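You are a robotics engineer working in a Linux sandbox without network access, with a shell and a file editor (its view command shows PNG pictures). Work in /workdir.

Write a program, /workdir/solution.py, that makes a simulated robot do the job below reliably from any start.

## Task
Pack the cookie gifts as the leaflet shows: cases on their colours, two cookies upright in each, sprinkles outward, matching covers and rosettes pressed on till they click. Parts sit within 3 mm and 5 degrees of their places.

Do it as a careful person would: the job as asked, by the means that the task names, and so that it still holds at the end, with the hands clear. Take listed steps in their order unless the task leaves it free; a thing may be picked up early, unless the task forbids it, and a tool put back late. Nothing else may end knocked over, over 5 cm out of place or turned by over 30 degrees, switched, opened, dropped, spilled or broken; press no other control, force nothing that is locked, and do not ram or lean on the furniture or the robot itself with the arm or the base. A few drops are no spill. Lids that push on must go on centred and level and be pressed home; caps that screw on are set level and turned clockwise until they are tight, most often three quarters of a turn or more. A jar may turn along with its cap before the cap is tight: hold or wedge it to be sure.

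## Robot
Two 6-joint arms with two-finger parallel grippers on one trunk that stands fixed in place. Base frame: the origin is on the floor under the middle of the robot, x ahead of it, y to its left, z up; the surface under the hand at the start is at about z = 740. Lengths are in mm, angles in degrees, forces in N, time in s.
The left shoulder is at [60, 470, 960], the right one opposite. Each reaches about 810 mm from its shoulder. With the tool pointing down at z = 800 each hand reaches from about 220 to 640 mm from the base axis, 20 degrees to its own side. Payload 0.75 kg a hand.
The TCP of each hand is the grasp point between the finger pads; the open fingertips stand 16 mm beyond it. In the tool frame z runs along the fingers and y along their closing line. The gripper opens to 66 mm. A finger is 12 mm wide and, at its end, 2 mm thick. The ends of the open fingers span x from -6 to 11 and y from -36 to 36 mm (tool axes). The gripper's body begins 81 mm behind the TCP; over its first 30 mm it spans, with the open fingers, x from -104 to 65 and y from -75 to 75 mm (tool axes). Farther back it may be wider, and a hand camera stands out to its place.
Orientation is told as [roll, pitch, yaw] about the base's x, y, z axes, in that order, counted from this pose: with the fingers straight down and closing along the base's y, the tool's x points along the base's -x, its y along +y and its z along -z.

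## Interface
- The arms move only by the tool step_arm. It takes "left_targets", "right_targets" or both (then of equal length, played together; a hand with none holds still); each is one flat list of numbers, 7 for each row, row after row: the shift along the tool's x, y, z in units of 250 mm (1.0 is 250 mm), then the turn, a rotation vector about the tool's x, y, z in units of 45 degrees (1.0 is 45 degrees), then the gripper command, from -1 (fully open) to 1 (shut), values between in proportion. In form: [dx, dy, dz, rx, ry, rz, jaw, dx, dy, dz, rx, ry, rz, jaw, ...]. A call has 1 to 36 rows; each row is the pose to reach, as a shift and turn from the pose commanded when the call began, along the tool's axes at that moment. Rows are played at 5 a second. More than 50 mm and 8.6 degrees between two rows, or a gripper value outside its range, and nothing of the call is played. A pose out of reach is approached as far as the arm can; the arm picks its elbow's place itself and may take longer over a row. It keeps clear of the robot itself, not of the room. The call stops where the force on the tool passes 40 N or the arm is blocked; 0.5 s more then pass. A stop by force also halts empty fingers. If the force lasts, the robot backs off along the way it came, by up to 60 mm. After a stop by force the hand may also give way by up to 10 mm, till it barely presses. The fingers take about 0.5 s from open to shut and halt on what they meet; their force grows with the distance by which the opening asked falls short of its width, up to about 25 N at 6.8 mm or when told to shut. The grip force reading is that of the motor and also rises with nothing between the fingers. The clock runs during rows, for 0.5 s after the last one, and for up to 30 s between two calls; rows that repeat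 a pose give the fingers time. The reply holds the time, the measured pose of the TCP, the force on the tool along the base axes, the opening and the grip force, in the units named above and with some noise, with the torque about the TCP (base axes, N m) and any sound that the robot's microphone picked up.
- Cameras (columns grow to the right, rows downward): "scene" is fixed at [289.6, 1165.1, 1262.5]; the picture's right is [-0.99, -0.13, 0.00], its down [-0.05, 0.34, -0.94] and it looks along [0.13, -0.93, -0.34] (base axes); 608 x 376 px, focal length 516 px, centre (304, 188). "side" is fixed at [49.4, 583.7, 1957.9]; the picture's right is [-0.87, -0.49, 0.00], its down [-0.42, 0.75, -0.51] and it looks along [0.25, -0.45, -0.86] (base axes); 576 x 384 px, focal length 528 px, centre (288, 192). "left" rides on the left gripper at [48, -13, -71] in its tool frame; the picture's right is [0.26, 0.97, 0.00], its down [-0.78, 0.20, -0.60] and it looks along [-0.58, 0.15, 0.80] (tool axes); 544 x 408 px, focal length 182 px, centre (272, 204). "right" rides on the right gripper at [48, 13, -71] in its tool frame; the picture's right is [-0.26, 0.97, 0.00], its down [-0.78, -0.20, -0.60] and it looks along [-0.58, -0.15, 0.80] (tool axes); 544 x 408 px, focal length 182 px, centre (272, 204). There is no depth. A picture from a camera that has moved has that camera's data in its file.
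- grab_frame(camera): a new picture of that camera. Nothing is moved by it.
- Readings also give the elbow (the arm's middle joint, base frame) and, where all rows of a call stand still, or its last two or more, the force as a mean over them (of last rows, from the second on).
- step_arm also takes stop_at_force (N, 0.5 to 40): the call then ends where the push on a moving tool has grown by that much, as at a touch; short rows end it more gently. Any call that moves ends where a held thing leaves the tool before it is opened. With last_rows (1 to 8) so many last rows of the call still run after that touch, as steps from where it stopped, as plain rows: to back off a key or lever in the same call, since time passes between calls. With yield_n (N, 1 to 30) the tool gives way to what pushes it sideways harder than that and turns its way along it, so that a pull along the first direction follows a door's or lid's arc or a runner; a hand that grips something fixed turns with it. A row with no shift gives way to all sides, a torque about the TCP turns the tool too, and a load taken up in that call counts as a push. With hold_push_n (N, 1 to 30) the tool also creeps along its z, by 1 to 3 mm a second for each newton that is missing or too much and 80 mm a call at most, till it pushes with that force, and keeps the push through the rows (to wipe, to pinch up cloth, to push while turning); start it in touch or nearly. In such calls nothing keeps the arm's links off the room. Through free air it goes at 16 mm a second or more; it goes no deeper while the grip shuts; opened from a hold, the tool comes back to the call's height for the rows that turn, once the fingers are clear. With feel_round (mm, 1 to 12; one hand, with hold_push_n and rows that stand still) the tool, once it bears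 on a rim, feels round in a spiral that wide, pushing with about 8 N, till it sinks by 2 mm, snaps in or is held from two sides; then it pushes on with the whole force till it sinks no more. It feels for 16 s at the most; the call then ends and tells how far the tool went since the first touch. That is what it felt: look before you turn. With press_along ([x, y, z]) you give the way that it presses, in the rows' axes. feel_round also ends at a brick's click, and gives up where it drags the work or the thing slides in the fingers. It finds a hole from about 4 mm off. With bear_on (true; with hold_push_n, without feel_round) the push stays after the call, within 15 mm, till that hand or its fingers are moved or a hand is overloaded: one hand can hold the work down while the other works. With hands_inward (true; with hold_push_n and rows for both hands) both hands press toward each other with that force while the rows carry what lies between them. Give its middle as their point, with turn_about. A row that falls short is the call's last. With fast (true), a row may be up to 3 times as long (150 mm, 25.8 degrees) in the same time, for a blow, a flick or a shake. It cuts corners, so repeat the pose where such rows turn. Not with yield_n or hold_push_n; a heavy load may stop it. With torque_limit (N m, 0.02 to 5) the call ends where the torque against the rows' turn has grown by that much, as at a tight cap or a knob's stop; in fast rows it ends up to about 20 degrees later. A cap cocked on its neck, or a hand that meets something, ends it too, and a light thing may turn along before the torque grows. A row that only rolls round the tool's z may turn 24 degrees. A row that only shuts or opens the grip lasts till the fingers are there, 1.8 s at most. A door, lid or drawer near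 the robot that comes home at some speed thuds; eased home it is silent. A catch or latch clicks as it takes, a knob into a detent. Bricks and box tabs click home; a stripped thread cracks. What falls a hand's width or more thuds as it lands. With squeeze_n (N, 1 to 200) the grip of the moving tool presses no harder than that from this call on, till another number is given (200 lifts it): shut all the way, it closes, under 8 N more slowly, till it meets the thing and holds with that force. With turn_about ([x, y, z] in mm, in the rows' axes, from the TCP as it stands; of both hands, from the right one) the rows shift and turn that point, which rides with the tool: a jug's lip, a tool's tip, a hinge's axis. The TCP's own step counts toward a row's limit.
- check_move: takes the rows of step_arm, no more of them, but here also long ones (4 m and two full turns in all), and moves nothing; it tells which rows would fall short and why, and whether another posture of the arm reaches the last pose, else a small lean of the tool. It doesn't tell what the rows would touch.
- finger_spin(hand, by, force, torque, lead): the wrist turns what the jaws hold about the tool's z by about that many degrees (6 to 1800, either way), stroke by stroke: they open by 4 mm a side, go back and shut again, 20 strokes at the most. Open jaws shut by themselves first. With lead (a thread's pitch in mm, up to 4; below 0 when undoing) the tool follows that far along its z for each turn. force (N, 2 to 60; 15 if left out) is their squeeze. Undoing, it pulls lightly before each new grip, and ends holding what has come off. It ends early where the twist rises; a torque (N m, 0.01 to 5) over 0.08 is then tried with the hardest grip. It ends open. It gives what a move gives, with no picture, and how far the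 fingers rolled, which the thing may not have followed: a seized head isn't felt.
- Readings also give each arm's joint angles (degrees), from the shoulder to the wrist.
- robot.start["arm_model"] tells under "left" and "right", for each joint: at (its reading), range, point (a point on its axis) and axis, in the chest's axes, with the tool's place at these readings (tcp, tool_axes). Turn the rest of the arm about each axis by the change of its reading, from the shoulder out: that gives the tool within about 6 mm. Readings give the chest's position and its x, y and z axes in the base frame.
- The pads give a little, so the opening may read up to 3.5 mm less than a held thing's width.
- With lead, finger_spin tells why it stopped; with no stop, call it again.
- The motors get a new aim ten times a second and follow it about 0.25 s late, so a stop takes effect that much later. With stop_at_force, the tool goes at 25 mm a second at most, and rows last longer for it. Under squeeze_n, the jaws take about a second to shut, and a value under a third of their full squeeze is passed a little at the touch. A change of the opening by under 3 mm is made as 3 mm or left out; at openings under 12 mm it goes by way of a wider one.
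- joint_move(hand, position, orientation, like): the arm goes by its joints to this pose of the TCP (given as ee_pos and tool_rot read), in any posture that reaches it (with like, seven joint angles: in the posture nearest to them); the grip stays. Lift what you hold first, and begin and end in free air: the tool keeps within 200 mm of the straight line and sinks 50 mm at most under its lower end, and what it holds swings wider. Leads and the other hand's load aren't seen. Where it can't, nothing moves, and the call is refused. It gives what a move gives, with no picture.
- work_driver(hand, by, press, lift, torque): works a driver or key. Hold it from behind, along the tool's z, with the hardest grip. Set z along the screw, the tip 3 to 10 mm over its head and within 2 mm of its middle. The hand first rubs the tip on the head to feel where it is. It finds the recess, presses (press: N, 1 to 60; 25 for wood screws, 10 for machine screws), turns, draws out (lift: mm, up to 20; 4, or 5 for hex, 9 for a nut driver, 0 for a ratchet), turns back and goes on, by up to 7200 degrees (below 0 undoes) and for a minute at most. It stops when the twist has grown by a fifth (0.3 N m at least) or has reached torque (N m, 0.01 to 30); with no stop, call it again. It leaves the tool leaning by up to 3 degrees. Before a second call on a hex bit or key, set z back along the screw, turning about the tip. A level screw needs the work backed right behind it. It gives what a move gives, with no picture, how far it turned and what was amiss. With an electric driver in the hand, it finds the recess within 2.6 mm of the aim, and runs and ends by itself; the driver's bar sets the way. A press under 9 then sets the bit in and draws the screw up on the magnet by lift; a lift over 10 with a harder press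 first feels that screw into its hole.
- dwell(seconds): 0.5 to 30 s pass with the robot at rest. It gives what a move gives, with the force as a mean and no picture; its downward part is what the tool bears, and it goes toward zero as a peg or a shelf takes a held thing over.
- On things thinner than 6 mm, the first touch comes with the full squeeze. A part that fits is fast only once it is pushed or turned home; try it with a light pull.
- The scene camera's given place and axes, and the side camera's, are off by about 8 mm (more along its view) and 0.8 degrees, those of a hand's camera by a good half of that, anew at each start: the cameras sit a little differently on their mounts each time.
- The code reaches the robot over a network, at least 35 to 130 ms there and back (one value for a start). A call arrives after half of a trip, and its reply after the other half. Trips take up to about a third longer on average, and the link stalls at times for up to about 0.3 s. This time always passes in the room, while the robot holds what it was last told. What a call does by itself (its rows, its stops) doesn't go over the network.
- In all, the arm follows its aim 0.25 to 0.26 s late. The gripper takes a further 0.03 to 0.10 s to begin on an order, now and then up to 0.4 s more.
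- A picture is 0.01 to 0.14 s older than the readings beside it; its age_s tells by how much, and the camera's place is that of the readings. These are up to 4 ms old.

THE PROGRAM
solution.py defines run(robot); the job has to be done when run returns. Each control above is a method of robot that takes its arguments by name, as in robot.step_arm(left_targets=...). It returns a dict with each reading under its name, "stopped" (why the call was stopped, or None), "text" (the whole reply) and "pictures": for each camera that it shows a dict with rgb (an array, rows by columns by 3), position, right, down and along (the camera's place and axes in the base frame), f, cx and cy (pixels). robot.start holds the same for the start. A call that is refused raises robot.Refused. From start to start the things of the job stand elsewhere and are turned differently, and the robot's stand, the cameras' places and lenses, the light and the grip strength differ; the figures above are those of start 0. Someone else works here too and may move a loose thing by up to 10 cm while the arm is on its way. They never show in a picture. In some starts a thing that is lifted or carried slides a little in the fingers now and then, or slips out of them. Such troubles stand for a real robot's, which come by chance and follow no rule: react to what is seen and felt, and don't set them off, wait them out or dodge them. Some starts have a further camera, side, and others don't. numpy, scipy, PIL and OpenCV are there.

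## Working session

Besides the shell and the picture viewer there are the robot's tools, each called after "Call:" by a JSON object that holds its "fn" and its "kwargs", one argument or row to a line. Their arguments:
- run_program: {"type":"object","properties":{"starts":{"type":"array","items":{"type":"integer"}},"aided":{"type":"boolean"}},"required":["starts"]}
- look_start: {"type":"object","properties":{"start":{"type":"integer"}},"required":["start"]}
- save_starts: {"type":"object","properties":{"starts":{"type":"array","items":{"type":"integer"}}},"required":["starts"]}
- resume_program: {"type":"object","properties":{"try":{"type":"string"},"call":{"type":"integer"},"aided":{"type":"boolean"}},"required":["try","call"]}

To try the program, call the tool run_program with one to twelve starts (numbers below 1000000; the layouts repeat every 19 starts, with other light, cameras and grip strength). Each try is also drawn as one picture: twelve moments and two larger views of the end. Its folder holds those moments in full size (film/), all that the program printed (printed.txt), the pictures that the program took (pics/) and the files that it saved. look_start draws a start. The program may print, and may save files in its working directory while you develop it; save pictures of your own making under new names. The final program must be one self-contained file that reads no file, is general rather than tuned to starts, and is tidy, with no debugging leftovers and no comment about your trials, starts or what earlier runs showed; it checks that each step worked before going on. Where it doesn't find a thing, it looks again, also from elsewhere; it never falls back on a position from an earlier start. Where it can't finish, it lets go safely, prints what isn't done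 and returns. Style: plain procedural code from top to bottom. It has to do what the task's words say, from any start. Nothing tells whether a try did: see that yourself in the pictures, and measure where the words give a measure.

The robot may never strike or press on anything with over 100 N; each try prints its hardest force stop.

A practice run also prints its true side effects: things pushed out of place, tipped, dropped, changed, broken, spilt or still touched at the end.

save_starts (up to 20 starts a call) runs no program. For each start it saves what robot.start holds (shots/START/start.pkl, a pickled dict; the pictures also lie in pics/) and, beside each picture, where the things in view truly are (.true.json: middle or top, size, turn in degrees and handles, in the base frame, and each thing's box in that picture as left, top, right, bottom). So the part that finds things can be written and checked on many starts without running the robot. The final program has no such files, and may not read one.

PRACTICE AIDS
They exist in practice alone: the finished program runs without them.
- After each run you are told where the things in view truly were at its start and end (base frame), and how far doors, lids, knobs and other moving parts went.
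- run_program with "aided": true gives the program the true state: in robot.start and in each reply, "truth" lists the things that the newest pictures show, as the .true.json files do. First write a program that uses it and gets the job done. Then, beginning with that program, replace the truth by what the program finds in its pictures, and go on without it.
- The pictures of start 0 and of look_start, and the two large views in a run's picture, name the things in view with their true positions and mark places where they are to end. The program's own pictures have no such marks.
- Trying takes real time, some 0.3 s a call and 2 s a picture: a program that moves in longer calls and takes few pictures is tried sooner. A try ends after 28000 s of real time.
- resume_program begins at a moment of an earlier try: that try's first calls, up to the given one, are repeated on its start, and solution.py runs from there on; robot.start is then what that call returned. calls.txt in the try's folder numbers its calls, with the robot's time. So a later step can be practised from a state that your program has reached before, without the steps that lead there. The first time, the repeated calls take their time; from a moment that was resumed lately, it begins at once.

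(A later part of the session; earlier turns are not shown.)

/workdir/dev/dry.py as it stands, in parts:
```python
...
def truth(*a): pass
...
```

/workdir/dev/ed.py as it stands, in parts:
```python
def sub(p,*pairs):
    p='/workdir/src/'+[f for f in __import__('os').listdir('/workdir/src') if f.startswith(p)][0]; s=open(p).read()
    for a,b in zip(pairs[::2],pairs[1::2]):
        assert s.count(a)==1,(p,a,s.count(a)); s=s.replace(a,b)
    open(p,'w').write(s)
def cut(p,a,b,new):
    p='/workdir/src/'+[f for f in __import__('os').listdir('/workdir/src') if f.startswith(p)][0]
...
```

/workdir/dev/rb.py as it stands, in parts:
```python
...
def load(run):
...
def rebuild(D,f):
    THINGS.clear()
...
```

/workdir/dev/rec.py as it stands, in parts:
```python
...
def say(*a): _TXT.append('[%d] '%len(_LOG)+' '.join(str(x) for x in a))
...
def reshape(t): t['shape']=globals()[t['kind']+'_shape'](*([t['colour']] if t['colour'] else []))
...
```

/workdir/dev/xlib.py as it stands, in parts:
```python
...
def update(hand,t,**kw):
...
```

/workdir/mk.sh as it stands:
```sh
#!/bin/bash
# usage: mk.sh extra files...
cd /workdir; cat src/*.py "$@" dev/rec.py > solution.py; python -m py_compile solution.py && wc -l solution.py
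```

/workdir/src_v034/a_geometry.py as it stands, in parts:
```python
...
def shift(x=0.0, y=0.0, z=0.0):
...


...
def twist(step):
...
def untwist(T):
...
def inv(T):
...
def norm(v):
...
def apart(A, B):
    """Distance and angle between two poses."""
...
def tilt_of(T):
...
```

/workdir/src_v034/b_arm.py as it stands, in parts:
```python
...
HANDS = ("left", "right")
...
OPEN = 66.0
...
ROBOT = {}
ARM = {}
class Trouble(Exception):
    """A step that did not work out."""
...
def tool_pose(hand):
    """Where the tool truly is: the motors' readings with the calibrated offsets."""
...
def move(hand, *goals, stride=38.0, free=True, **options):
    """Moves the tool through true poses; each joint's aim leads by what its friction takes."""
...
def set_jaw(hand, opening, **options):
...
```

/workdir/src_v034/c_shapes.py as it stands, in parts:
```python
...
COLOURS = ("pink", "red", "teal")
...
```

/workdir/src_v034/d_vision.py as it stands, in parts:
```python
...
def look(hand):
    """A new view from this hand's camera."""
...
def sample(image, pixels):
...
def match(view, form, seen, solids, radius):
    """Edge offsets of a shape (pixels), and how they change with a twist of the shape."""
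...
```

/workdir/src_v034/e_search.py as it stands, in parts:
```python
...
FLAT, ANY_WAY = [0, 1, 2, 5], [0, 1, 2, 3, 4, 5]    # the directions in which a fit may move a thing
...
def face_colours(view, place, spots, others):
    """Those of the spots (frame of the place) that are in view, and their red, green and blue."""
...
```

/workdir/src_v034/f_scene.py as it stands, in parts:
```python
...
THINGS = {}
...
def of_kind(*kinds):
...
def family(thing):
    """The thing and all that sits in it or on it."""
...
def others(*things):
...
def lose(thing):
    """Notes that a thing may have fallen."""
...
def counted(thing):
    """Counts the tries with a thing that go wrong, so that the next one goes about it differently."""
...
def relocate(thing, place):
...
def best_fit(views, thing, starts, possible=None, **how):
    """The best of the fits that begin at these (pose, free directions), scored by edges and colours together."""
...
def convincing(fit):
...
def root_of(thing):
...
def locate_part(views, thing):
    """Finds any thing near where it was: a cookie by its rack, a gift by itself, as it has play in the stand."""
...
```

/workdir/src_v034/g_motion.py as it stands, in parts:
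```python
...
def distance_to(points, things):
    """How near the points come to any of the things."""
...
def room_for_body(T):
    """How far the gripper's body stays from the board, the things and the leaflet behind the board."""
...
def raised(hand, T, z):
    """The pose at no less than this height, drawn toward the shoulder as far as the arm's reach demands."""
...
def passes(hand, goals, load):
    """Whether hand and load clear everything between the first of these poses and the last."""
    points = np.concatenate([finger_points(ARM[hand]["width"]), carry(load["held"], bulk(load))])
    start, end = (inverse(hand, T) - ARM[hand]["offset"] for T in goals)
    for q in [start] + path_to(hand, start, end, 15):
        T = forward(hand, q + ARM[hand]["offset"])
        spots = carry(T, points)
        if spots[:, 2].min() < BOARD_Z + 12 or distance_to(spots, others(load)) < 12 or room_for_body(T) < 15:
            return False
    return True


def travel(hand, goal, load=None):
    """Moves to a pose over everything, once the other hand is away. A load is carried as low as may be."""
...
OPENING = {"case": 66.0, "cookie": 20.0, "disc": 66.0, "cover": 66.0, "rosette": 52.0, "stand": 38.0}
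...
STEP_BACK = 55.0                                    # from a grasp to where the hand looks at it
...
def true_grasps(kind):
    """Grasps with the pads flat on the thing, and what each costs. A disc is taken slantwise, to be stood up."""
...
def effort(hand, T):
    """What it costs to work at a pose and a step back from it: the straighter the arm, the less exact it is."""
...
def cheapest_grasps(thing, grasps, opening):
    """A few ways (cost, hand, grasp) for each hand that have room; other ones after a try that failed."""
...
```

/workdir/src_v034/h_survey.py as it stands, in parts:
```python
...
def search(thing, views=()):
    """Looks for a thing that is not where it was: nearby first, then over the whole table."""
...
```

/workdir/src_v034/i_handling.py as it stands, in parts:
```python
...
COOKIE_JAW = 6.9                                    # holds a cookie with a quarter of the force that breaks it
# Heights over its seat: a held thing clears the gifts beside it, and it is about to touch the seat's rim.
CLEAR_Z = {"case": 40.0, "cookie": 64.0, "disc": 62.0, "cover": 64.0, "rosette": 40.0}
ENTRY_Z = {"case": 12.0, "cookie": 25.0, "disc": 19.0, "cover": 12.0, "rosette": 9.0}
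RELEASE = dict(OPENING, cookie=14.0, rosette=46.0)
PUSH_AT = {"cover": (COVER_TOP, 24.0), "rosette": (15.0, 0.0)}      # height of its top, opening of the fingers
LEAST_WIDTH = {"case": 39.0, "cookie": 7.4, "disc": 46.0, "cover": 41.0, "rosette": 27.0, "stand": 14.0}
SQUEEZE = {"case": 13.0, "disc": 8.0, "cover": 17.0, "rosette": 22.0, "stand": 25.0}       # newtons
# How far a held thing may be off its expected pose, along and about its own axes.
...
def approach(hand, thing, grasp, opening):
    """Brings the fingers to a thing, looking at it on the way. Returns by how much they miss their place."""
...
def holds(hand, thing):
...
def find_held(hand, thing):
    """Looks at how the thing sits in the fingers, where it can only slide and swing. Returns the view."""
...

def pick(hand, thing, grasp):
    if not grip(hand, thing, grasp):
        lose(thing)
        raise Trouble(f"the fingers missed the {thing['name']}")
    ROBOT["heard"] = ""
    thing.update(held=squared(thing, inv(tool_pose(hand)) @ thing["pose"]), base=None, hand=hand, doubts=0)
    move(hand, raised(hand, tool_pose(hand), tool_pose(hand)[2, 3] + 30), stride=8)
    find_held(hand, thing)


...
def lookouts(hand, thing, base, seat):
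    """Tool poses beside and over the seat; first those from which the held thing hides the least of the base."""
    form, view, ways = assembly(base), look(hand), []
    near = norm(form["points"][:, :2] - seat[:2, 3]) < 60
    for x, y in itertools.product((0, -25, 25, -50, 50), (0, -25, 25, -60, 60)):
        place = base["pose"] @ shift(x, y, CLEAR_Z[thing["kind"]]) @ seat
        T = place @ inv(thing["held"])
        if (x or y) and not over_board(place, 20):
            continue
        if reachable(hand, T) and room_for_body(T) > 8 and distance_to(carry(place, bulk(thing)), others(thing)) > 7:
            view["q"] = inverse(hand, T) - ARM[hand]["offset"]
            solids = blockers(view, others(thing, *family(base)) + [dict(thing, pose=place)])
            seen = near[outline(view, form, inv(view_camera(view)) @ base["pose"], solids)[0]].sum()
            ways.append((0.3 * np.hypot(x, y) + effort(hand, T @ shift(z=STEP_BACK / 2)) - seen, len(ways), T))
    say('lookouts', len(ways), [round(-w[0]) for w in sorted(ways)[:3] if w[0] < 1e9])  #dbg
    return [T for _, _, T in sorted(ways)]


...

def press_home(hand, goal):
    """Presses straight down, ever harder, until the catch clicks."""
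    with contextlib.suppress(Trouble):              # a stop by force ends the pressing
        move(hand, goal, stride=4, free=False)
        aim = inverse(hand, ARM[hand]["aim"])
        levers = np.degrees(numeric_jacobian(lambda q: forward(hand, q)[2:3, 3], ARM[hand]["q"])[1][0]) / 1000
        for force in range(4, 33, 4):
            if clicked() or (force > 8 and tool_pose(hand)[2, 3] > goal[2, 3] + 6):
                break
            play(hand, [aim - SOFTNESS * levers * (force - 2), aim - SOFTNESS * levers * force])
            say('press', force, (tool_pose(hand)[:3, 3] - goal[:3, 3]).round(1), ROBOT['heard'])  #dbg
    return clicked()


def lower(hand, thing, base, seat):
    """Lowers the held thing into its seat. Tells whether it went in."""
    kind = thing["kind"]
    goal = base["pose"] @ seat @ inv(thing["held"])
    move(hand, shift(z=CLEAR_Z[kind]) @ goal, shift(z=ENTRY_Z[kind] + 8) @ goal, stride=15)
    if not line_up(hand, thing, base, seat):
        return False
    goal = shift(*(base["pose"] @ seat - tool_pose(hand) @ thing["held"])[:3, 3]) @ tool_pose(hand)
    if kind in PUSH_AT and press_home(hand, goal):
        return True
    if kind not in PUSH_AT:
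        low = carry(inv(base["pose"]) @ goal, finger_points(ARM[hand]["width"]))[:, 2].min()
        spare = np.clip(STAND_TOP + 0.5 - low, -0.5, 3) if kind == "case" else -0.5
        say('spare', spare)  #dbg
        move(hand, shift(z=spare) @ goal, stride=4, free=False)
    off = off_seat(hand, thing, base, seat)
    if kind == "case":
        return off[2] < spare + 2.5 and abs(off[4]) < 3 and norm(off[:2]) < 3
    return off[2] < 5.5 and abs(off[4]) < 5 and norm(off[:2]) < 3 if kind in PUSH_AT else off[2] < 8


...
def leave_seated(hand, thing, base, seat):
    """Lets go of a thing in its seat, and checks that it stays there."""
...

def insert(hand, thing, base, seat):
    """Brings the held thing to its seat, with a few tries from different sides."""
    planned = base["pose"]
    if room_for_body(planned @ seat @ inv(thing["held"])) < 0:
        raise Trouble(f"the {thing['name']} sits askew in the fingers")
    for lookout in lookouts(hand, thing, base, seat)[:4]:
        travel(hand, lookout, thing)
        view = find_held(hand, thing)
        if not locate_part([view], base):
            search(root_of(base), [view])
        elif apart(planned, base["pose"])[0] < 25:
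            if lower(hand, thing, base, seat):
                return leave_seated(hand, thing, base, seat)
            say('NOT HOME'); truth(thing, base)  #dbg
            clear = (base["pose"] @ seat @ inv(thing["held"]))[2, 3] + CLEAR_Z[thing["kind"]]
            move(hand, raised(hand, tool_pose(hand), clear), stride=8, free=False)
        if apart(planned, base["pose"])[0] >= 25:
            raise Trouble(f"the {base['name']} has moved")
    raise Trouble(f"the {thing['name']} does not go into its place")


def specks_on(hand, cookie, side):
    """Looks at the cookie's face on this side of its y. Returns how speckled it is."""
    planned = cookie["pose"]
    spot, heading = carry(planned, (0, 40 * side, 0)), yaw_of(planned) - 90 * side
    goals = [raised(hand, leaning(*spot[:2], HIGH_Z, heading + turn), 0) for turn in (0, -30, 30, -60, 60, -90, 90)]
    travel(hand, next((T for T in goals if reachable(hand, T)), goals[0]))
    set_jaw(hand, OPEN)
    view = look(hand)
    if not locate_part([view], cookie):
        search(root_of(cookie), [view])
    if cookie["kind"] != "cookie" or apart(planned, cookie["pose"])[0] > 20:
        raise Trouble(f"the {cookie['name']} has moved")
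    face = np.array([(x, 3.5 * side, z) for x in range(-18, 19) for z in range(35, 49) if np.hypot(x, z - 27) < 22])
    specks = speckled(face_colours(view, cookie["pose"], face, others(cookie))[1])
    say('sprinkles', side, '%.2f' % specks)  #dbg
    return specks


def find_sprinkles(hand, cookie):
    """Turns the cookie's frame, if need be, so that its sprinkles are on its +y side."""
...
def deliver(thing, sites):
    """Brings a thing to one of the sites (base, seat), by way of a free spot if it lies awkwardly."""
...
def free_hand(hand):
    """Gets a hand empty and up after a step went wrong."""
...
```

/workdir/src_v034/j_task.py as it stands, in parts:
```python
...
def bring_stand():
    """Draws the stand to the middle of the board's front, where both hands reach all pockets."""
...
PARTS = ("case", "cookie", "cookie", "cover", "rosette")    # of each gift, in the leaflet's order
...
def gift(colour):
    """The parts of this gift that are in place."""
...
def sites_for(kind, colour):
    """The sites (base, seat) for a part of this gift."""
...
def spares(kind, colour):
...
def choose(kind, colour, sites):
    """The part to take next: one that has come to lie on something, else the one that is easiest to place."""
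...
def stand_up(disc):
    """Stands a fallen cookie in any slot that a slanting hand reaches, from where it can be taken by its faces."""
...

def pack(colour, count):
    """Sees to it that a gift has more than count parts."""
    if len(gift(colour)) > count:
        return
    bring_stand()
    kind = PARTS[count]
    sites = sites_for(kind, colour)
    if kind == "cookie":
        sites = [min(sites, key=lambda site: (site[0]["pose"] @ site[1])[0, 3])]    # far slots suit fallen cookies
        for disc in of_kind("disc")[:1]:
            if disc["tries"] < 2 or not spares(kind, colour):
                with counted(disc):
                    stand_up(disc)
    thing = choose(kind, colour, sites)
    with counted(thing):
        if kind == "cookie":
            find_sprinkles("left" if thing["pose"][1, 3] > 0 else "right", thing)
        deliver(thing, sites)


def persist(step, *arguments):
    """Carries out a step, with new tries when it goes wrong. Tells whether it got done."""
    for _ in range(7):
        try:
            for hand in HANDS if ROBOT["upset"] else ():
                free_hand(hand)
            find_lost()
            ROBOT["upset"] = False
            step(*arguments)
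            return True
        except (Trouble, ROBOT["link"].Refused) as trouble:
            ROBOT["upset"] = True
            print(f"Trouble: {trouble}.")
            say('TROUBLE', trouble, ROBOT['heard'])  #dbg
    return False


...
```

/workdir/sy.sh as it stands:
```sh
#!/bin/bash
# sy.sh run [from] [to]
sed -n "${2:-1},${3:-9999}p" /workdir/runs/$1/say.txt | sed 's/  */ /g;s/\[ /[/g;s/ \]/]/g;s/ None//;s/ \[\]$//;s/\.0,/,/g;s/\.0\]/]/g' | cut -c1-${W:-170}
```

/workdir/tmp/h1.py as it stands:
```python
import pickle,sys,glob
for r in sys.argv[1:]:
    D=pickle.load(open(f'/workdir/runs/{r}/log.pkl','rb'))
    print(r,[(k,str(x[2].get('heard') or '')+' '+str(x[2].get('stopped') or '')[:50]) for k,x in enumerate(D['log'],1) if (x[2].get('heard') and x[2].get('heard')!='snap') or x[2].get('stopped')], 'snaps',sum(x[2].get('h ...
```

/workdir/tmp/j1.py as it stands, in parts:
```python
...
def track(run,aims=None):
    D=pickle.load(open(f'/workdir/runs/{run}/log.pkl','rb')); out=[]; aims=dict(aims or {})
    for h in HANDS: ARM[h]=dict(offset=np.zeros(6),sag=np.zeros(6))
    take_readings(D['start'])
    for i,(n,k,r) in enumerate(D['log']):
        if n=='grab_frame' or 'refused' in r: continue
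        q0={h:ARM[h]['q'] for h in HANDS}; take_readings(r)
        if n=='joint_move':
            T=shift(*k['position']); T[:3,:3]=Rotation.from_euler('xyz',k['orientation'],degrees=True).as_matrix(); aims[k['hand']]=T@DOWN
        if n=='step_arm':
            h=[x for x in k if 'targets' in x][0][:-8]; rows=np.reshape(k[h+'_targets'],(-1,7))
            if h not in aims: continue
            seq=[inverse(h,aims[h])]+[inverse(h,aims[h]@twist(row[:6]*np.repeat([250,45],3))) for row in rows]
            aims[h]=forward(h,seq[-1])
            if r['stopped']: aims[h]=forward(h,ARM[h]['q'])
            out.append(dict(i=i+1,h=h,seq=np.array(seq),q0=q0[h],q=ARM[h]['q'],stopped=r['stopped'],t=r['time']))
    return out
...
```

View /workdir/tmp/a.png

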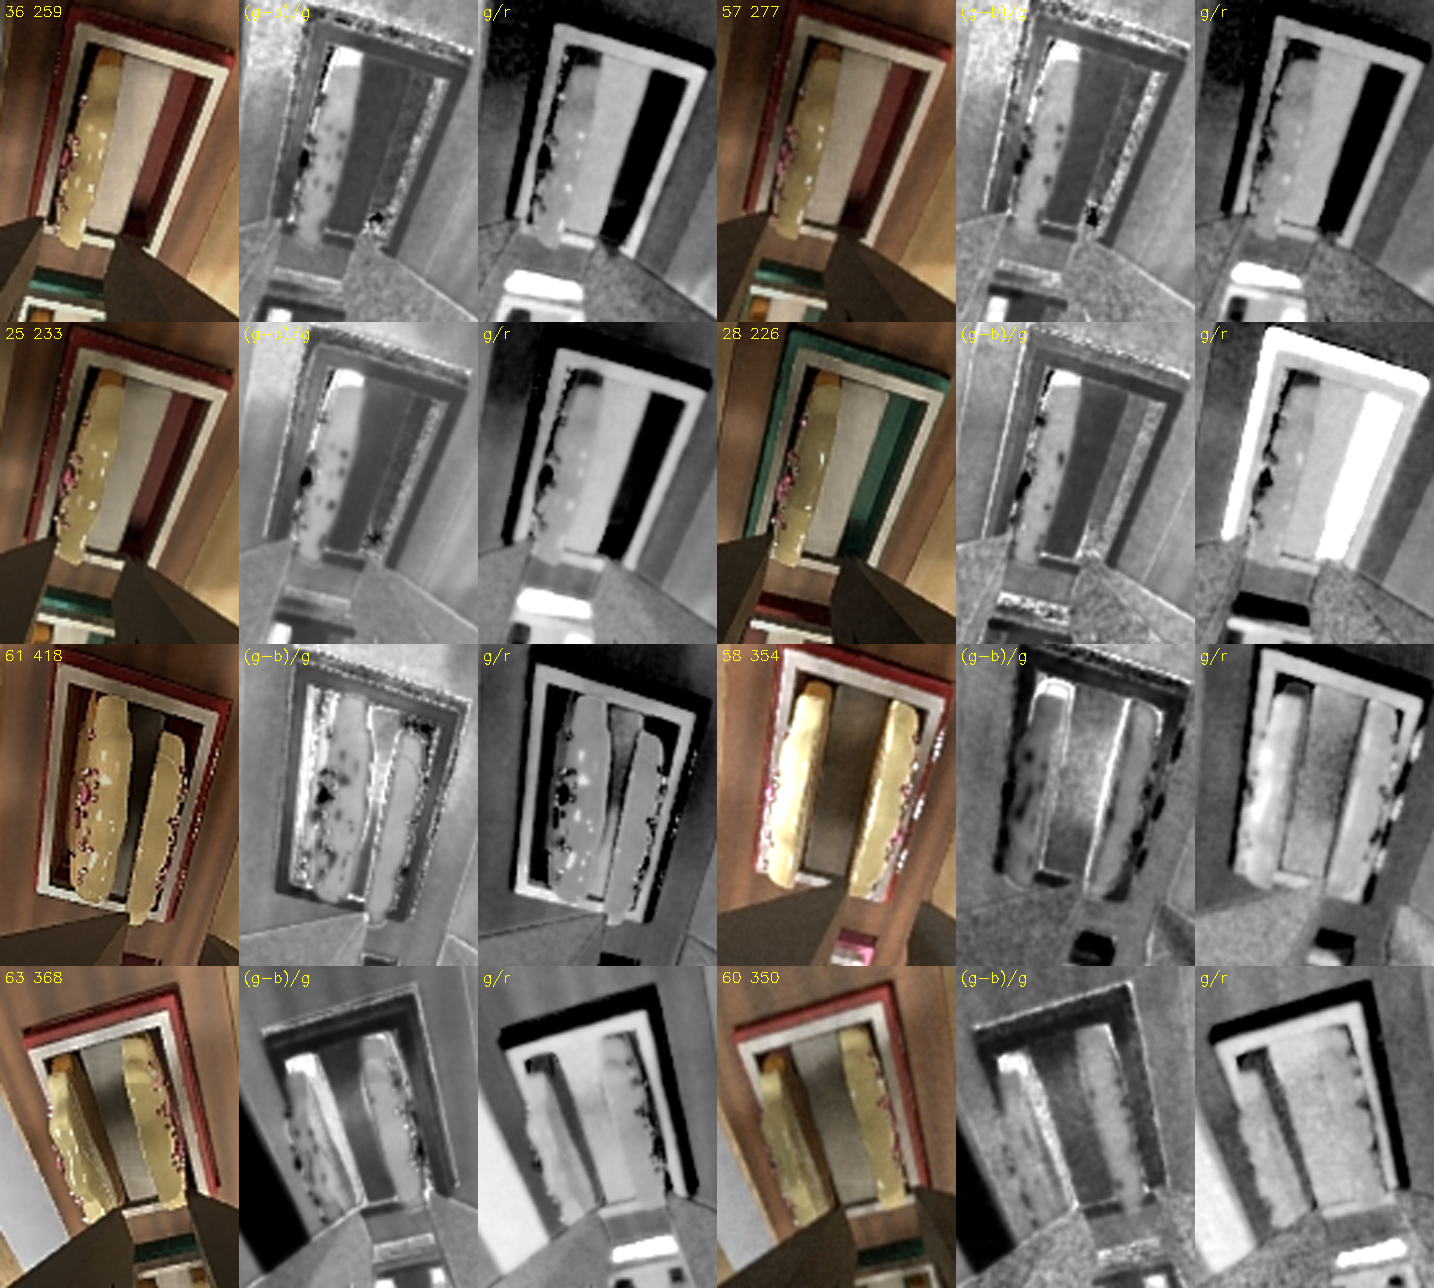

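```bash
cd /workdir && cat > tmp/l3.py <<'EOF'
exec(open('/workdir/dev/rb.py').read())
rng=np.random.default_rng(0); R=[];M=[]
for run in sorted(os.path.basename(d) for p in sys.argv[1:] for d in glob.glob('/workdir/runs/'+p+'_*')):
    D=load(run); S=D['say']; stage=''
    for i,l in enumerate(S):
        if '=====' in l: stage=l; first=True
        if 'lookouts' in l and 'cover' in stage and first:
            first=False; n=int(re.match(r'\[(\d+)',S[i+1])[1])
            fs=[f for f in D['fits'] if f['n']==n and not f['held']]; cov=[f for f in D['fits'] if f['n']==n and f['held']][0]['name']
            view=rebuild(D,fs[0]); st=THINGS['stand']
            f=best_fit([view],st,[(st['pose'],FLAT)],reach=4); R.append((f['score'],f['share'],f['colour'],f['seen'],*apart(st['pose'],f['pose']),run,n))
            P=st['pose']
            for k in range(4):
                a=rng.uniform(0,6.28) if k>1 else np.pi/2+np.pi*k; d=rng.uniform(12,100); relocate(st,shift(d*np.cos(a),d*np.sin(a))@P)
                f=best_fit([view],st,[(st['pose'],FLAT)],reach=4); M.append((f['score'],f['share'],f['colour'],f['seen'],*apart(st['pose'],f['pose']),d,a))
print(len(R))
for r in sorted(R)[:8]: print(np.round(r[:6],2),r[6:])
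print(np.percentile([r[:6] for r in R],[0,10,50,90,100],axis=0))
for r in sorted(M)[-8:]: print(np.round(r,2))
EOF
python tmp/l3.py 035 025
```

```text
57
[  1.     0.49   0.51 330.     2.28   0.41] ('025_start35', 326)
[  1.07   0.54   0.53 283.     1.2    0.01] ('035_start61', 539)
[  1.1    0.46   0.64 409.     2.57   0.3 ] ('025_start26', 842)
[  1.13   0.51   0.62 346.     1.27   0.19] ('025_start32', 342)
[  1.16   0.42   0.73 435.     2.27   0.58] ('035_start59', 414)
[  1.16   0.54   0.63 908.     2.17   0.14] ('035_start60', 380)
[  1.17   0.44   0.73 492.     0.56   0.07] ('025_start32', 378)
[  1.19   0.55   0.64 321.     1.48   1.63] ('035_start59', 457)
[[  1.     0.42   0.51 251.     0.26   0.01]
 [  1.17   0.53   0.62 314.6    0.86   0.03]
 [  1.31   0.6    0.71 420.     1.48   0.2 ]
 [  1.47   0.7    0.8  683.4    3.02   0.78]
 [  1.55   0.73   0.85 972.     4.63   1.63]]
[  0.98   0.54   0.44 395.     2.31   0.16  65.     4.71]
[  1.02   0.47   0.55 331.     5.28   0.33  93.61   1.57]
[  1.03   0.41   0.61 290.     2.62   0.26  45.76   4.71]
[  1.04   0.42   0.62 318.     1.99   0.46  19.39   1.57]
[  1.1    0.51   0.59 401.     1.87   0.87  86.97   4.71]
[  1.14   0.39   0.75 183.     1.64   0.17  18.19   4.71]
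[  1.16   0.51   0.65 584.     1.97   0.26  90.15   1.57]
[  1.18   0.55   0.64 433.     1.63   0.37  12.88   1.57]
```

```bash
cd /workdir && cat dev/ed.py dev/part.py dev/mkres.py; cat dev/x12.py; grep -n "===== 9" runs/035_*/say.txt
```

```text
def sub(p,*pairs):
    p='/workdir/src/'+[f for f in __import__('os').listdir('/workdir/src') if f.startswith(p)][0]; s=open(p).read()
    for a,b in zip(pairs[::2],pairs[1::2]):
        assert s.count(a)==1,(p,a,s.count(a)); s=s.replace(a,b)
    open(p,'w').write(s)
def cut(p,a,b,new):
    p='/workdir/src/'+[f for f in __import__('os').listdir('/workdir/src') if f.startswith(p)][0]
    s=open(p).read(); i=s.index(a); j=s.index(b,i) if b else len(s); open(p,'w').write(s[:i]+new+s[j:])

WORK={}
def pack_part(first=0, last=15):
    stand = THINGS["stand"]
    home = WORK.setdefault('home', np.r_[stand["pose"][:2, 3], yaw_of(stand["pose"])])
    for k, (count, colour) in list(enumerate(itertools.product(range(len(PARTS)), GIFT_ORDER)))[first:last]:
        say('=====', k, PARTS[count], colour); snap(k)
        if len(gift(colour)) == count: persist(pack, colour, count)
    if last == 15: persist(move_stand, home, (30, 18))
import sys,pickle,base64,zlib
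D=pickle.load(open(f'/workdir/runs/{sys.argv[1]}/log.pkl','rb')); base=len(open(f'/workdir/runs/{sys.argv[1]}/calls.txt').read().strip().split('\n'))-len(D['log'])
print({k+base:v[0] for k,v in D['snap'].items()})
if len(sys.argv)>2:
    b=base64.b64encode(zlib.compress(D['snap'][int(sys.argv[2])-base][1])).decode()
    open('/workdir/dev/state.py','w').write(f'''
def resume(robot):
    import pickle,base64,zlib
    ROBOT.update(link=robot,heard='',upset=False)
    for k,v in pickle.loads(zlib.decompress(base64.b64decode("{b}"))).items(): globals()[k].update(v)
    if 'reshape' in globals():
        for t in THINGS.values(): reshape(t); t.setdefault('tries',0); t['pose']=twist(untwist(t['pose']))
''')

def lay_flat(t):
    for _ in range(300):
        xy=t['pose'][:2,3]+(_rnd.uniform(-130,30),-np.sign(t['pose'][1,3])*_rnd.uniform(40,180)); P=level(*xy,748,_rnd.uniform(0,360))
        if distance_to([carry(P,(0,0,8))],others(t))<62 or not on_board(t,P,40): continue
        c,hand,grasp,k=plan_placing(t,t['pose'],[P])
        spot=shift(z=2)@P@spin(x=_rnd.choice((-20,20)))
        if hand and effort(hand,spot@grasp)<20 and room_for_body(spot@grasp)>10: break
    else: return print('no spot')
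    pick(hand,t,grasp); travel(hand,shift(z=18)@spot@inv(t['held']),t); move(hand,spot@inv(t['held']),stride=5,free=False)
    set_jaw(hand,50); set_jaw(hand,50); move(hand,raised(hand,tool_pose(hand),HIGH_Z)); say('LAID',xy,ROBOT['heard']); ROBOT['upset']=True
    t['pose']=spot; t.pop('held'); lose(t)
def run(robot):
    _rnd.seed(int(robot.start['left_ee_pos'][0]*1000+robot.start['right_ee_pos'][1]*10)+1)
    DROPS.update(p=0,first=0); start_arms(robot); persist(look_round); pack_part(0,3)
    lay_flat(_rnd.choice(of_kind('cookie')))
    DROPS.update(p=0,first=0.3,kinds=('cookie',),most=2)
    pack_part(3,9); print(DROPS['log'],[len(gift(c)) for c in COLOURS])
runs/035_start57/say.txt:237:[374] ===== 9 cover pink
runs/035_start58/say.txt:232:[354] ===== 9 cover pink
runs/035_start59/say.txt:225:[357] ===== 9 cover pink
runs/035_start60/say.txt:226:[350] ===== 9 cover pink
runs/035_start61/say.txt:251:[418] ===== 9 cover pink
runs/035_start62/say.txt:223:[344] ===== 9 cover pink
runs/035_start63/say.txt:235:[368] ===== 9 cover pink
runs/035_start64/say.txt:229:[367] ===== 9 cover pink
```

```bash
cd /workdir && cat > tmp/edit1.py <<'EOF'
exec(open('dev/ed.py').read())
sub('g_','distance_to(spots, others(load)) < 12 or','distance_to(spots, others(load)) < 16 or')
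sub('i_','"cookie": 64.0, "disc": 62.0, "cover": 64.0','"cookie": 72.0, "disc": 70.0, "cover": 64.0',
'''def press_home(hand, goal):
    """Presses straight down, ever harder, until the catch clicks."""''','''def press_home(hand, goal, most=32):
    """Presses straight down, ever harder up to so many newtons, until the catch clicks."""''',
'for force in range(4, 33, 4):','for force in range(4, most + 1, 4):',
'if kind in PUSH_AT and press_home(hand, goal):','if kind in PUSH_AT and press_home(hand, goal, SQUEEZE[kind] + 7):',
'SQUEEZE = {"case": 13.0, "disc": 8.0, "cover": 17.0, "rosette": 22.0, "stand": 25.0}       # newtons','SQUEEZE = {"case": 13, "disc": 8, "cover": 17, "rosette": 22, "stand": 25}          # newtons',
)
cut('i_','def insert(','def specks_on(','''def try_seat(hand, thing, base, seat):
    """Leaves the held thing in its seat, or else lifts it clear again. Tells whether it went in."""
    if lower(hand, thing, base, seat):
        leave_seated(hand, thing, base, seat)
        return True
    say('NOT HOME'); truth(thing, base)  #dbg
    clear = (base["pose"] @ seat @ inv(thing["held"]))[2, 3] + CLEAR_Z[thing["kind"]]
    move(hand, raised(hand, tool_pose(hand), clear), stride=8, free=False)
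    return False


def insert(hand, thing, base, seat):
    """Brings the held thing to its seat, with a few tries from different sides."""
    planned = base["pose"]
    for lookout in lookouts(hand, thing, base, seat)[:4]:
        travel(hand, lookout, thing)
        view = find_held(hand, thing)
        seen = locate_part([view], base)
        if not seen:
            search(root_of(base), [view])
        if apart(planned, base["pose"])[0] > 25:
            raise Trouble(f"the {base['name']} has moved")
        if seen and try_seat(hand, thing, base, seat):
            return
    raise Trouble(f"the {thing['name']} does not go into its place")


def put_on(hand, cover, case, seat):
    """Puts the held cover on. As it hides the case, the hand goes by its last look, unless the stand has moved."""
    stand = THINGS["stand"]
    known, lookout = stand["pose"], lookouts(hand, cover, case, seat)[0]
    travel(hand, lookout, cover)
    fit = best_fit([find_held(hand, cover)], stand, [(known, FLAT)], reach=4)
    say('still', untwist(inv(known) @ fit['pose']).round(1), 'share %.2f col %.2f n %d'%(fit['share'],fit['colour'],fit['seen']))  #dbg
    if not convincing(fit):
        search(stand)
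        if apart(known, stand["pose"])[0] > 8 or apart(known, stand["pose"])[1] > 2:
            raise Trouble("the stand has moved")
        relocate(stand, known)
        travel(hand, lookout, cover)
    if not try_seat(hand, cover, case, seat):
        raise Trouble(f"the {cover['name']} does not go on")


def leans(view, cookie):
    """Whether a cookie may lean in its slot: its icing then shows beside the place where its top should be."""
    def icing(y):
        spots = np.array([(x, y + dy, 50) for x in range(-10, 11) for dy in (-1, 0, 1)])
        r, g, b = face_colours(view, cookie["pose"], spots, [])[1]
        return np.median(g - b) if len(g) else 0.0

    say('leans', cookie['name'], np.round([icing(y) for y in (-11.5, -1, 8.5)]))  #dbg
    return max(icing(-11.5), icing(8.5)) > 0.75 * icing(-1)


def straighten(cookie):
    """Sets a cookie upright in its slot: the fingertips come down well apart beside its top, and close on it."""
    ways = cheapest_grasps(cookie, true_grasps("cookie"), OPENING["cookie"])
    if not ways:
        raise Trouble(f"the {cookie['name']} is out of reach")
    _, hand, grasp = ways[0]
    say('STRAIGHTEN', cookie['name'], hand, 'lean %.0f' % (180 - tilt_of(grasp)))  #dbg
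    approach(hand, cookie, shift(z=9) @ grasp, 34)
    set_jaw(hand, 16)
    move(hand, cookie["pose"] @ grasp, stride=3)
    set_jaw(hand, COOKIE_JAW)
    felt = holds(hand, cookie)
    say('closed', ARM[hand]['width'], ARM[hand]['grip'])  #dbg
    set_jaw(hand, RELEASE["cookie"])
    move(hand, tool_pose(hand) @ shift(z=-STEP_BACK), stride=12)
    if not felt:
        lose(cookie)
        raise Trouble(f"the {cookie['name']} is not in its slot")


def view_gift(hand, case, placing):
    """Finds a gift from a step behind the tool pose for its cover, with the camera right over its middle."""
    planned, T = case["pose"], placing @ shift(z=-STEP_BACK)
    aside = (inv(planned) @ T @ ARM[hand]["mount"])[1, 3]
    set_jaw(hand, OPEN)
    travel(hand, raised(hand, shift(*(-aside * planned[:3, 1])) @ T, 0))
    view = look(hand)
    if not locate_part([view], case):
        search(root_of(case), [view])
    if apart(planned, case["pose"])[0] > 12:
        raise Trouble(f"the {case['name']} has moved")
    return view


def inspect(hand, case, placing):
    """Sees to it that a gift is ready for its cover, and that this hand knows just where it is."""
    view = view_gift(hand, case, placing)
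    leaning_ones = [cookie for cookie in family(case)[1:] if leans(view, cookie)]
    for cookie in leaning_ones:
        straighten(cookie)
    if leaning_ones:
        view_gift(hand, case, placing)


''')
sub('i_','''            pick(hand, thing, grasp)
            return insert(hand, thing, *sites[k])
''','''            if thing["kind"] == "cover":
                inspect(hand, sites[k][0], targets[k] @ grasp)
            pick(hand, thing, grasp)
            return (put_on if thing["kind"] == "cover" else insert)(hand, thing, *sites[k])
''','''    say('lookouts', len(ways)''','''    if not ways or room_for_body(base["pose"] @ seat @ inv(thing["held"])) < 0:
        raise Trouble(f"the {thing['name']} sits askew in the fingers")
    say('lookouts', len(ways)''')
cut('j_','def pack(','def persist(','''def add_part(colour):
    """Adds the next part to a gift."""
    bring_stand()
    kind = PARTS[len(gift(colour))]
    sites = sites_for(kind, colour)
    if kind == "cookie":
        sites = [min(sites, key=lambda site: (site[0]["pose"] @ site[1])[0, 3])]    # far slots suit fallen cookies
        for disc in of_kind("disc")[:1]:
            if disc["tries"] < 2 or not spares(kind, colour):
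                with counted(disc):
                    stand_up(disc)
    thing = choose(kind, colour, sites)
    with counted(thing):
        if kind == "cookie":
            find_sprinkles("left" if thing["pose"][1, 3] > 0 else "right", thing)
        deliver(thing, sites)


def pack(colour, count):
    """Sees to it that a gift has more than count parts."""
    while len(gift(colour)) <= count:
        add_part(colour)


''')
EOF
python tmp/edit1.py
cat > dev/mkres2.py <<'EOF'
# mkres2.py TAG run... : state of each run at that snapshot tag, chosen by the robot's time
import sys,pickle,base64,zlib
S={}
for run in sys.argv[2:]:
    D=pickle.load(open(f'/workdir/runs/{run}/log.pkl','rb')); base=len(open(f'/workdir/runs/{run}/calls.txt').read().strip().split('\n'))-len(D['log'])
    n=[k for k,v in D['snap'].items() if v[0]==int(sys.argv[1])][0]
    st=pickle.loads(D['snap'][n][1])
    for t in st['THINGS'].values(): t['shape']=None
    r=[x[2] for x in D['log'][:n] if 'time' in x[2]][-1]
    S[tuple(r['left_ee_pos']+r['right_ee_pos'])]=base64.b64encode(zlib.compress(pickle.dumps(st))).decode(); print(run,n+base)
open('/workdir/dev/state.py','w').write(f'''
STATES={S!r}
def resume(robot):
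    import pickle,base64,zlib
    ROBOT.update(link=robot,heard='',upset=False)
    key=min(STATES,key=lambda k:norm(np.subtract(k,list(robot.start['left_ee_pos'])+list(robot.start['right_ee_pos']))))
    for k,v in pickle.loads(zlib.decompress(base64.b64decode(STATES[key]))).items(): globals()[k].update(v)
    for t in THINGS.values(): reshape(t); t.setdefault('tries',0); t['pose']=twist(untwist(t['pose']))
''')
EOF
python dev/mkres2.py 9 035_start{57,58,59,60,61,62,63,64}
cat > dev/x14.py <<'EOF'

def tilts(tag):
    if ROBOT.get('truth'):
        say('TRUE',tag,[(np.round(u['centre'][:2]).tolist(),u.get('tilt')) for u in ROBOT['truth'] if u['name']=='gift cookie'])
def views_all(tag):
    for hand in HANDS:
        for colour in COLOURS[::1 if hand=='left' else -1]:
            case=THINGS[colour+' case']; ways=[(c+effort(hand,case['pose']@seat@g)+_rnd.uniform(0,12),k,case['pose']@seat@g) for _,seat in sites_for('cover',colour) for k,(c,g) in enumerate(true_grasps('cover'))]
            ways=[w for w in ways if w[0]<np.inf and room_for_body(w[2])>6]
            if not ways: continue
            try:
                v=view_gift(hand,case,min(ways,key=lambda w:w[0])[2]); say('VIEW',tag,hand,colour,[(c['name'],c.get('tipped',0),leans(v,c)) for c in family(case)[1:]])
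            except Trouble as e: say('TROUBLE',e)
    tilts(tag)
def tip(c,way):
    _,hand,grasp=cheapest_grasps(c,true_grasps('cookie'),20)[0]
    approach(hand,c,shift(z=9)@grasp,16); move(hand,c['pose']@shift(0,way*13.5,9)@grasp,stride=3); move(hand,tool_pose(hand)@shift(z=-55),stride=8); c['tipped']=way
import random as _rnd
def run(robot):
    resume(robot); _rnd.seed(int(robot.start['left_ee_pos'][0]*1000))
    views_all('before'); done=[]
    for colour,way in zip(_rnd.sample(COLOURS,3),(-1,1,_rnd.choice((-1,1)))):
        c=_rnd.choice(family(THINGS[colour+' case'])[1:]); tip(c,way); done.append(c)
    views_all('tipped')
    for c in done:
        try: straighten(c); c['tipped']=0
        except Trouble as e: say('TROUBLE',e); free_hand('left'); free_hand('right')
    views_all('after')
EOF
./mk.sh dev/state.py dev/x14.py
```

```text
035_start57 374
035_start58 354
035_start59 357
035_start60 350
035_start61 418
035_start62 344
035_start63 368
035_start64 367
2227 solution.py
```

Call:
{"fn": "resume_program", "kwargs": {
  "try": "035_start57",
  "call": 374,
  "aided": true
}}

```text
start 57: the program ran to its end; ended at 866 s after 136 calls; force stops 0; side effects: none; picture: runs/036_start57/film.png
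truly, at the start (base frame, mm): gift display stand middle [485.0, -20.0, 758.0], turned -90.0 degrees; pink cookie case middle [310.0, -136.0, 760.0], turned 87.0 degrees; gift cookie middle [459.0, 210.0, 780.0], turned -90.0 degrees; gift cookie middle [459.0, -250.0, 780.0], turned -90.0 degrees; red cookie case middle [583.0, -55.0, 760.0], turned -116.0 degrees; gift cookie middle [495.0, 210.0, 780.0], turned -90.0 degrees; gift cookie middle [495.0, -250.0, 780.0], turned -90.0 degrees; teal cookie case middle [387.0, 66.0, 760.0], turned -29.0 degrees; gift cookie middle [531.0, 210.0, 780.0], turned -90.0 degrees; gift cookie middle [531.0, -250.0, 780.0], turned -90.0 degrees; pink striped cover middle [592.0, -382.0, 774.0], turned -45.0 degrees; gold rosette middle [628.0, 270.0, 755.0], turned -71.0 degrees; red striped cover middle [345.0, -309.0, 774.0], turned -42.0 degrees; gold rosette middle [334.0, 349.0, 755.0], turned 25.0 degrees; teal striped cover middle [317.0, -407.0, 774.0], turned -73.0 degrees; gold rosette middle [377.0, 269.0, 755.0], turned 8.0 degrees
truly, at the end (base frame, mm): gift display stand middle [351.0, -1.0, 758.0], turned -92.0 degrees; pink cookie case middle [354.0, 91.0, 772.0], turned 88.0 degrees; gift cookie middle [340.0, 92.0, 790.0], turned -92.0 degrees; gift cookie middle [336.0, -92.0, 790.0], turned -91.0 degrees; red cookie case middle [351.0, -1.0, 772.0], turned -92.0 degrees; gift cookie middle [337.0, -1.0, 790.0], turned -91.0 degrees; gift cookie middle [365.0, -2.0, 790.0], turned 88.0 degrees; teal cookie case middle [348.0, -92.0, 772.0], turned -92.0 degrees; gift cookie middle [368.0, 91.0, 790.0], turned 88.0 degrees; gift cookie middle [362.0, -92.0, 790.0], turned 88.0 degrees; pink striped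 cover middle [592.0, -382.0, 774.0], turned -45.0 degrees; gold rosette middle [628.0, 270.0, 755.0], turned -71.0 degrees; red striped cover middle [345.0, -309.0, 774.0], turned -42.0 degrees; gold rosette middle [334.0, 349.0, 755.0], turned 25.0 degrees; teal striped cover middle [317.0, -407.0, 774.0], turned -73.0 degrees; gold rosette middle [377.0, 269.0, 755.0], turned 8.0 degrees
```

Call:
{"fn": "resume_program", "kwargs": {
  "try": "035_start58",
  "call": 354,
  "aided": true
}}

```text
start 58: the program ran to its end; ended at 826 s after 138 calls; force stops 0; side effects: none; picture: runs/037_start58/film.png
truly, at the start (base frame, mm): gift display stand middle [544.0, 103.0, 758.0], turned 114.0 degrees; pink cookie case middle [307.0, -10.0, 760.0], turned 78.0 degrees; gift cookie middle [459.0, 310.0, 780.0], turned -90.0 degrees; gift cookie middle [459.0, -150.0, 780.0], turned -90.0 degrees; red cookie case middle [356.0, 209.0, 760.0], turned -170.0 degrees; gift cookie middle [495.0, 310.0, 780.0], turned -90.0 degrees; gift cookie middle [495.0, -150.0, 780.0], turned -90.0 degrees; teal cookie case middle [379.0, 107.0, 760.0], turned 125.0 degrees; gift cookie middle [531.0, 310.0, 780.0], turned -90.0 degrees; gift cookie middle [531.0, -150.0, 780.0], turned -90.0 degrees; pink striped cover middle [448.0, -349.0, 774.0], turned 90.0 degrees; gold rosette middle [348.0, 350.0, 755.0], turned -16.0 degrees; red striped cover middle [603.0, -236.0, 774.0], turned -16.0 degrees; gold rosette middle [646.0, 468.0, 752.0], turned -41.0 degrees; teal striped cover middle [322.0, -337.0, 774.0], turned 40.0 degrees; gold rosette middle [626.0, 346.0, 755.0], turned 20.0 degrees
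truly, at the end (base frame, mm): gift display stand middle [355.0, 11.0, 758.0], turned 94.0 degrees; pink cookie case middle [361.0, -80.0, 772.0], turned 93.0 degrees; gift cookie middle [336.0, 101.0, 790.0], turned -86.0 degrees; gift cookie middle [347.0, -82.0, 790.0], turned -86.0 degrees; red cookie case middle [355.0, 11.0, 772.0], turned 94.0 degrees; gift cookie middle [369.0, 12.0, 790.0], turned 94.0 degrees; gift cookie middle [342.0, 9.0, 790.0], turned -86.0 degrees; teal cookie case middle [350.0, 103.0, 772.0], turned 94.0 degrees; gift cookie middle [363.0, 104.0, 790.0], turned 94.0 degrees; gift cookie middle [374.0, -79.0, 790.0], turned 94.0 degrees; pink striped cover middle [448.0, -349.0, 774.0], turned 90.0 degrees; gold rosette middle [348.0, 350.0, 755.0], turned -16.0 degrees; red striped cover middle [603.0, -236.0, 774.0], turned -16.0 degrees; gold rosette middle [646.0, 468.0, 752.0], turned -41.0 degrees; teal striped cover middle [322.0, -337.0, 774.0], turned 40.0 degrees; gold rosette middle [626.0, 346.0, 755.0], turned 20.0 degrees
```

Call:
{"fn": "resume_program", "kwargs": {
  "try": "035_start61",
  "call": 418,
  "aided": true
}}

```text
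start 61: the program ran to its end; ended at 1360 s after 350 calls; force stops 0; side effects: cg cookie broken; cg cookie broken; picture: runs/038_start61/film.png
truly, at the start (base frame, mm): gift display stand middle [533.0, 63.0, 758.0], turned 83.0 degrees; pink cookie case middle [335.0, -3.0, 760.0], turned 89.0 degrees; gift cookie middle [459.0, 310.0, 780.0], turned -90.0 degrees; gift cookie middle [459.0, -150.0, 780.0], turned -90.0 degrees; red cookie case middle [384.0, 261.0, 760.0], turned 133.0 degrees; gift cookie middle [495.0, 310.0, 780.0], turned -90.0 degrees; gift cookie middle [495.0, -150.0, 780.0], turned -90.0 degrees; teal cookie case middle [388.0, 127.0, 760.0], turned 35.0 degrees; gift cookie middle [531.0, 310.0, 780.0], turned -90.0 degrees; gift cookie middle [531.0, -150.0, 780.0], turned -90.0 degrees; pink striped cover middle [322.0, -342.0, 774.0], turned 88.0 degrees; gold rosette middle [297.0, 346.0, 755.0], turned 0.0 degrees; red striped cover middle [665.0, -307.0, 771.0], turned 120.0 degrees; gold rosette middle [630.0, 444.0, 755.0], turned -159.0 degrees; teal striped cover middle [386.0, -246.0, 774.0], turned 113.0 degrees; gold rosette middle [444.0, 432.0, 755.0], turned -164.0 degrees
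truly, at the end (base frame, mm): gift display stand middle [346.0, -2.0, 758.0], turned 90.0 degrees; pink cookie case middle [345.0, -95.0, 772.0], turned 90.0 degrees; gift cookie middle [-8396.0, 1197.0, -60000.0], turned 91.0 degrees; gift cookie middle [332.0, -96.0, 790.0], turned -90.0 degrees; red cookie case middle [347.0, -2.0, 772.0], turned 90.0 degrees; gift cookie middle [334.0, 90.0, 790.0], turned -89.0 degrees; gift cookie middle [-8406.0, 5197.0, -59998.0], turned -89.0 degrees; teal cookie case middle [346.0, 90.0, 772.0], turned -90.0 degrees; gift cookie middle [360.0, 90.0, 790.0], turned 90.0 degrees; gift cookie middle [358.0, -94.0, 790.0], turned 90.0 degrees; pink striped cover middle [322.0, -342.0, 774.0], turned 88.0 degrees; gold rosette middle [297.0, 346.0, 755.0], turned 0.0 degrees; red striped cover middle [665.0, -307.0, 771.0], turned 120.0 degrees; gold rosette middle [630.0, 444.0, 755.0], turned -159.0 degrees; teal striped cover middle [386.0, -246.0, 774.0], turned 113.0 degrees; gold rosette middle [444.0, 432.0, 755.0], turned -164.0 degrees
```

```bash
cd /workdir && for r in 036_start57 037_start58; do echo $r; W=200 ./sy.sh $r | grep -v 'fit .*[0-9] $' | sed 's/cookie //g' | awk '/leans/{printf "%s ", substr($0,index($0,"leans")+6);next}{print}' | cut -c1-190; done; python tmp/h1.py 036_start57 037_start58 038_start61
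```

```text
036_start57
1 [17. 49. 18.] 3 [17. 43. 27.] [4] VIEW before left pink [('1', 0, np.False_), ('3', 0, np.False_)]
2 [20. 54. 19.] 5 [20. 55. 24.] [8] VIEW before left red [('2', 0, np.False_), ('5', 0, np.False_)]
4 [17. 44. 22.] 6 [16. 36. 23.] [11] VIEW before left teal [('4', 0, np.False_), ('6', 0, np.False_)]
4 [17. 56. 25.] 6 [18. 49. 23.] [15] VIEW before right teal [('4', 0, np.False_), ('6', 0, np.False_)]
2 [18. 50. 18.] 5 [18. 51. 22.] [18] VIEW before right red [('2', 0, np.False_), ('5', 0, np.False_)]
1 [15. 55. 17.] 3 [15. 55. 23.] [21] VIEW before right pink [('1', 0, np.False_), ('3', 0, np.False_)]
[21] TRUE before [([340, 92], 90), ([336, -92], 90), ([338, -1], 90), ([365, -2], 90), ([367, 92], 90), ([362, -91], 90)]
[48] fit pink case [-0.9 1.3 1.2 0. 0. 0.1] share 0.62 col 0.40 n 590 BAD
[50] fit pink case [-0. -0.3 1.7 0. -0. -0.5] share 0.56 col 0.39 n 467 BAD
[57] fit pink case [0. 0.1 0.3 -0. -0. 0.] share 0.55 col 0.48 n 631 BAD
1 [51. 8. 22.] 3 [22. 54. 22.] [57] VIEW tipped left pink [('1', -1, np.True_), ('3', 0, np.False_)]
2 [53. 8. 20.] 5 [20. 58. 24.] [60] VIEW tipped left red [('2', -1, np.True_), ('5', 0, np.False_)]
4 [17. 47. 22.] 6 [17. 37. 23.] [63] VIEW tipped left teal [('4', 1, np.False_), ('6', 0, np.False_)]
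4 [17. 56. 25.] 6 [18. 50. 23.] [67] VIEW tipped right teal [('4', 1, np.False_), ('6', 0, np.False_)]
2 [52. 9. 18.] 5 [22. 54. 24.] [70] VIEW tipped right red [('2', -1, np.True_), ('5', 0, np.False_)]
1 [48. 14. 17.] 3 [17. 52. 22.] [73] VIEW tipped right pink [('1', -1, np.True_), ('3', 0, np.False_)]
[73] TRUE tipped [([340, 92], 90), ([336, -92], 90), ([342, -1], 77), ([365, -2], 90), ([363, 91], 77), ([361, -91], 90)]
[73] STRAIGHTEN 2 left lean 0
[85] closed 8.0 6.1
[87] STRAIGHTEN 4 right lean 0
[99] closed 8.0 6.6
[101] STRAIGHTEN 1 left lean 0
[106] fit pink case [-0.8 -0.2 -0.2 0. 0. 0.3] share 0.58 col 0.38 n 553 BAD
[108] fit pink case [0.8 0.1 0. 0. -0. 0.3] share 0.55 col 0.43 n 495 BAD
[113] closed 8.0 6.6
[118] fit pink case [-0.1 0.4 -0. -0. 0. -0.5] share 0.61 col 0.40 n 632 BAD
1 [16. 45. 22.] 3 [17. 42. 21.] [118] VIEW after left pink [('1', 0, np.False_), ('3', 0, np.False_)]
2 [19. 50. 17.] 5 [18. 53. 22.] [122] VIEW after left red [('2', 0, np.False_), ('5', 0, np.False_)]
4 [20. 38. 28.] 6 [19. 35. 35.] [126] VIEW after left teal [('4', 0, np.False_), ('6', 0, np.True_)]
4 [16. 52. 22.] 6 [16. 47. 22.] [130] VIEW after right teal [('4', 0, np.False_), ('6', 0, np.False_)]
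2 [17. 45. 17.] 5 [17. 46. 20.] [133] VIEW after right red [('2', 0, np.False_), ('5', 0, np.False_)]
1 [19. 53. 29.] 3 [19. 52. 26.] [136] VIEW after right pink [('1', 0, np.False_), ('3', 0, np.False_)]
[136] TRUE after [([340, 92], 90), ([336, -92], 90), ([337, -1], 90), ([365, -2], 90), ([368, 91], 90), ([362, -92], 90)]
037_start58
1 [6. 44. 28.] 3 [6. -22. 25.] [3] VIEW before left pink [('1', 0, np.False_), ('3', 0, np.True_)]
2 [18. 40. 24.] 5 [17. 55. 23.] [6] VIEW before left red [('2', 0, np.False_), ('5', 0, np.False_)]
4 [17. 54. 30.] 6 [18. -15. 32.] [9] VIEW before left teal [('4', 0, np.False_), ('6', 0, np.True_)]
4 [12. 52. 22.] 6 [14. -2. 20.] [13] VIEW before right teal [('4', 0, np.False_), ('6', 0, np.True_)]
2 [18. 32. 23.] 5 [18. 60. 22.] [16] VIEW before right red [('2', 0, np.False_), ('5', 0, np.False_)]
1 [8. 51. 23.] 3 [8. 32. 27.] [20] VIEW before right pink [('1', 0, np.False_), ('3', 0, np.True_)]
[20] TRUE before [([335, 101], 90), ([347, -82], 90), ([368, 12], 90), ([342, 9], 90), ([362, 104], 90), ([374, -79], 90)]
1 [32. 53. 32.] 3 [-20. 34. 24.] [57] VIEW tipped left pink [('1', 0, np.False_), ('3', -1, np.False_)]
2 [18. 12. 26.] 5 [46. 12. 29.] [60] VIEW tipped left red [('2', 0, np.True_), ('5', -1, np.True_)]
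4 [17. 42. 26.] 6 [18. 5. 25.] [64] VIEW tipped left teal [('4', 1, np.False_), ('6', 0, np.True_)]
4 [15. 38. 35.] 6 [15. 3. 34.] [68] VIEW tipped right teal [('4', 1, np.True_), ('6', 0, np.True_)]
2 [16. 13. 20.] 5 [43. 12. 20.] [72] VIEW tipped right red [('2', 0, np.True_), ('5', -1, np.True_)]
1 [43. 57. 26.] 3 [22. 25. 22.] [75] VIEW tipped right pink [('1', 0, np.True_), ('3', -1, np.True_)]
[75] TRUE tipped [([336, 101], 90), ([353, -81], 76), ([364, 11], 77), ([342, 9], 90), ([366, 104], 98), ([374, -79], 90)]
[75] STRAIGHTEN 5 left lean 0
[88] closed 8.0 6.6
[90] STRAIGHTEN 4 left lean 0
[101] closed 8.0 6.2
[103] STRAIGHTEN 3 right lean 0
[115] closed 8.0 6.2
1 [8. 48. 30.] 3 [8. -24. 29.] [121] VIEW after left pink [('1', 0, np.False_), ('3', 0, np.True_)]
2 [20. 19. 26.] 5 [19. 59. 28.] [124] VIEW after left red [('2', 0, np.True_), ('5', 0, np.False_)]
4 [17. 57. 23.] 6 [18. 2. 26.] [128] VIEW after left teal [('4', 0, np.False_), ('6', 0, np.True_)]
4 [12. 51. 20.] 6 [13. -1. 21.] [132] VIEW after right teal [('4', 0, np.False_), ('6', 0, np.True_)]
2 [16. 40. 22.] 5 [17. 55. 19.] [135] VIEW after right red [('2', 0, np.False_), ('5', 0, np.False_)]
1 [16. 55. 22.] 3 [16. 23. 25.] [138] VIEW after right pink [('1', 0, np.False_), ('3', 0, np.True_)]
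[138] TRUE after [([336, 101], 90), ([347, -82], 90), ([369, 12], 90), ([342, 9], 90), ([363, 104], 90), ([374, -79], 90)]
036_start57 [] snaps 0
037_start58 [] snaps 0
038_start61 [(315, 'crash '), (316, 'crash ')] snaps 0
```

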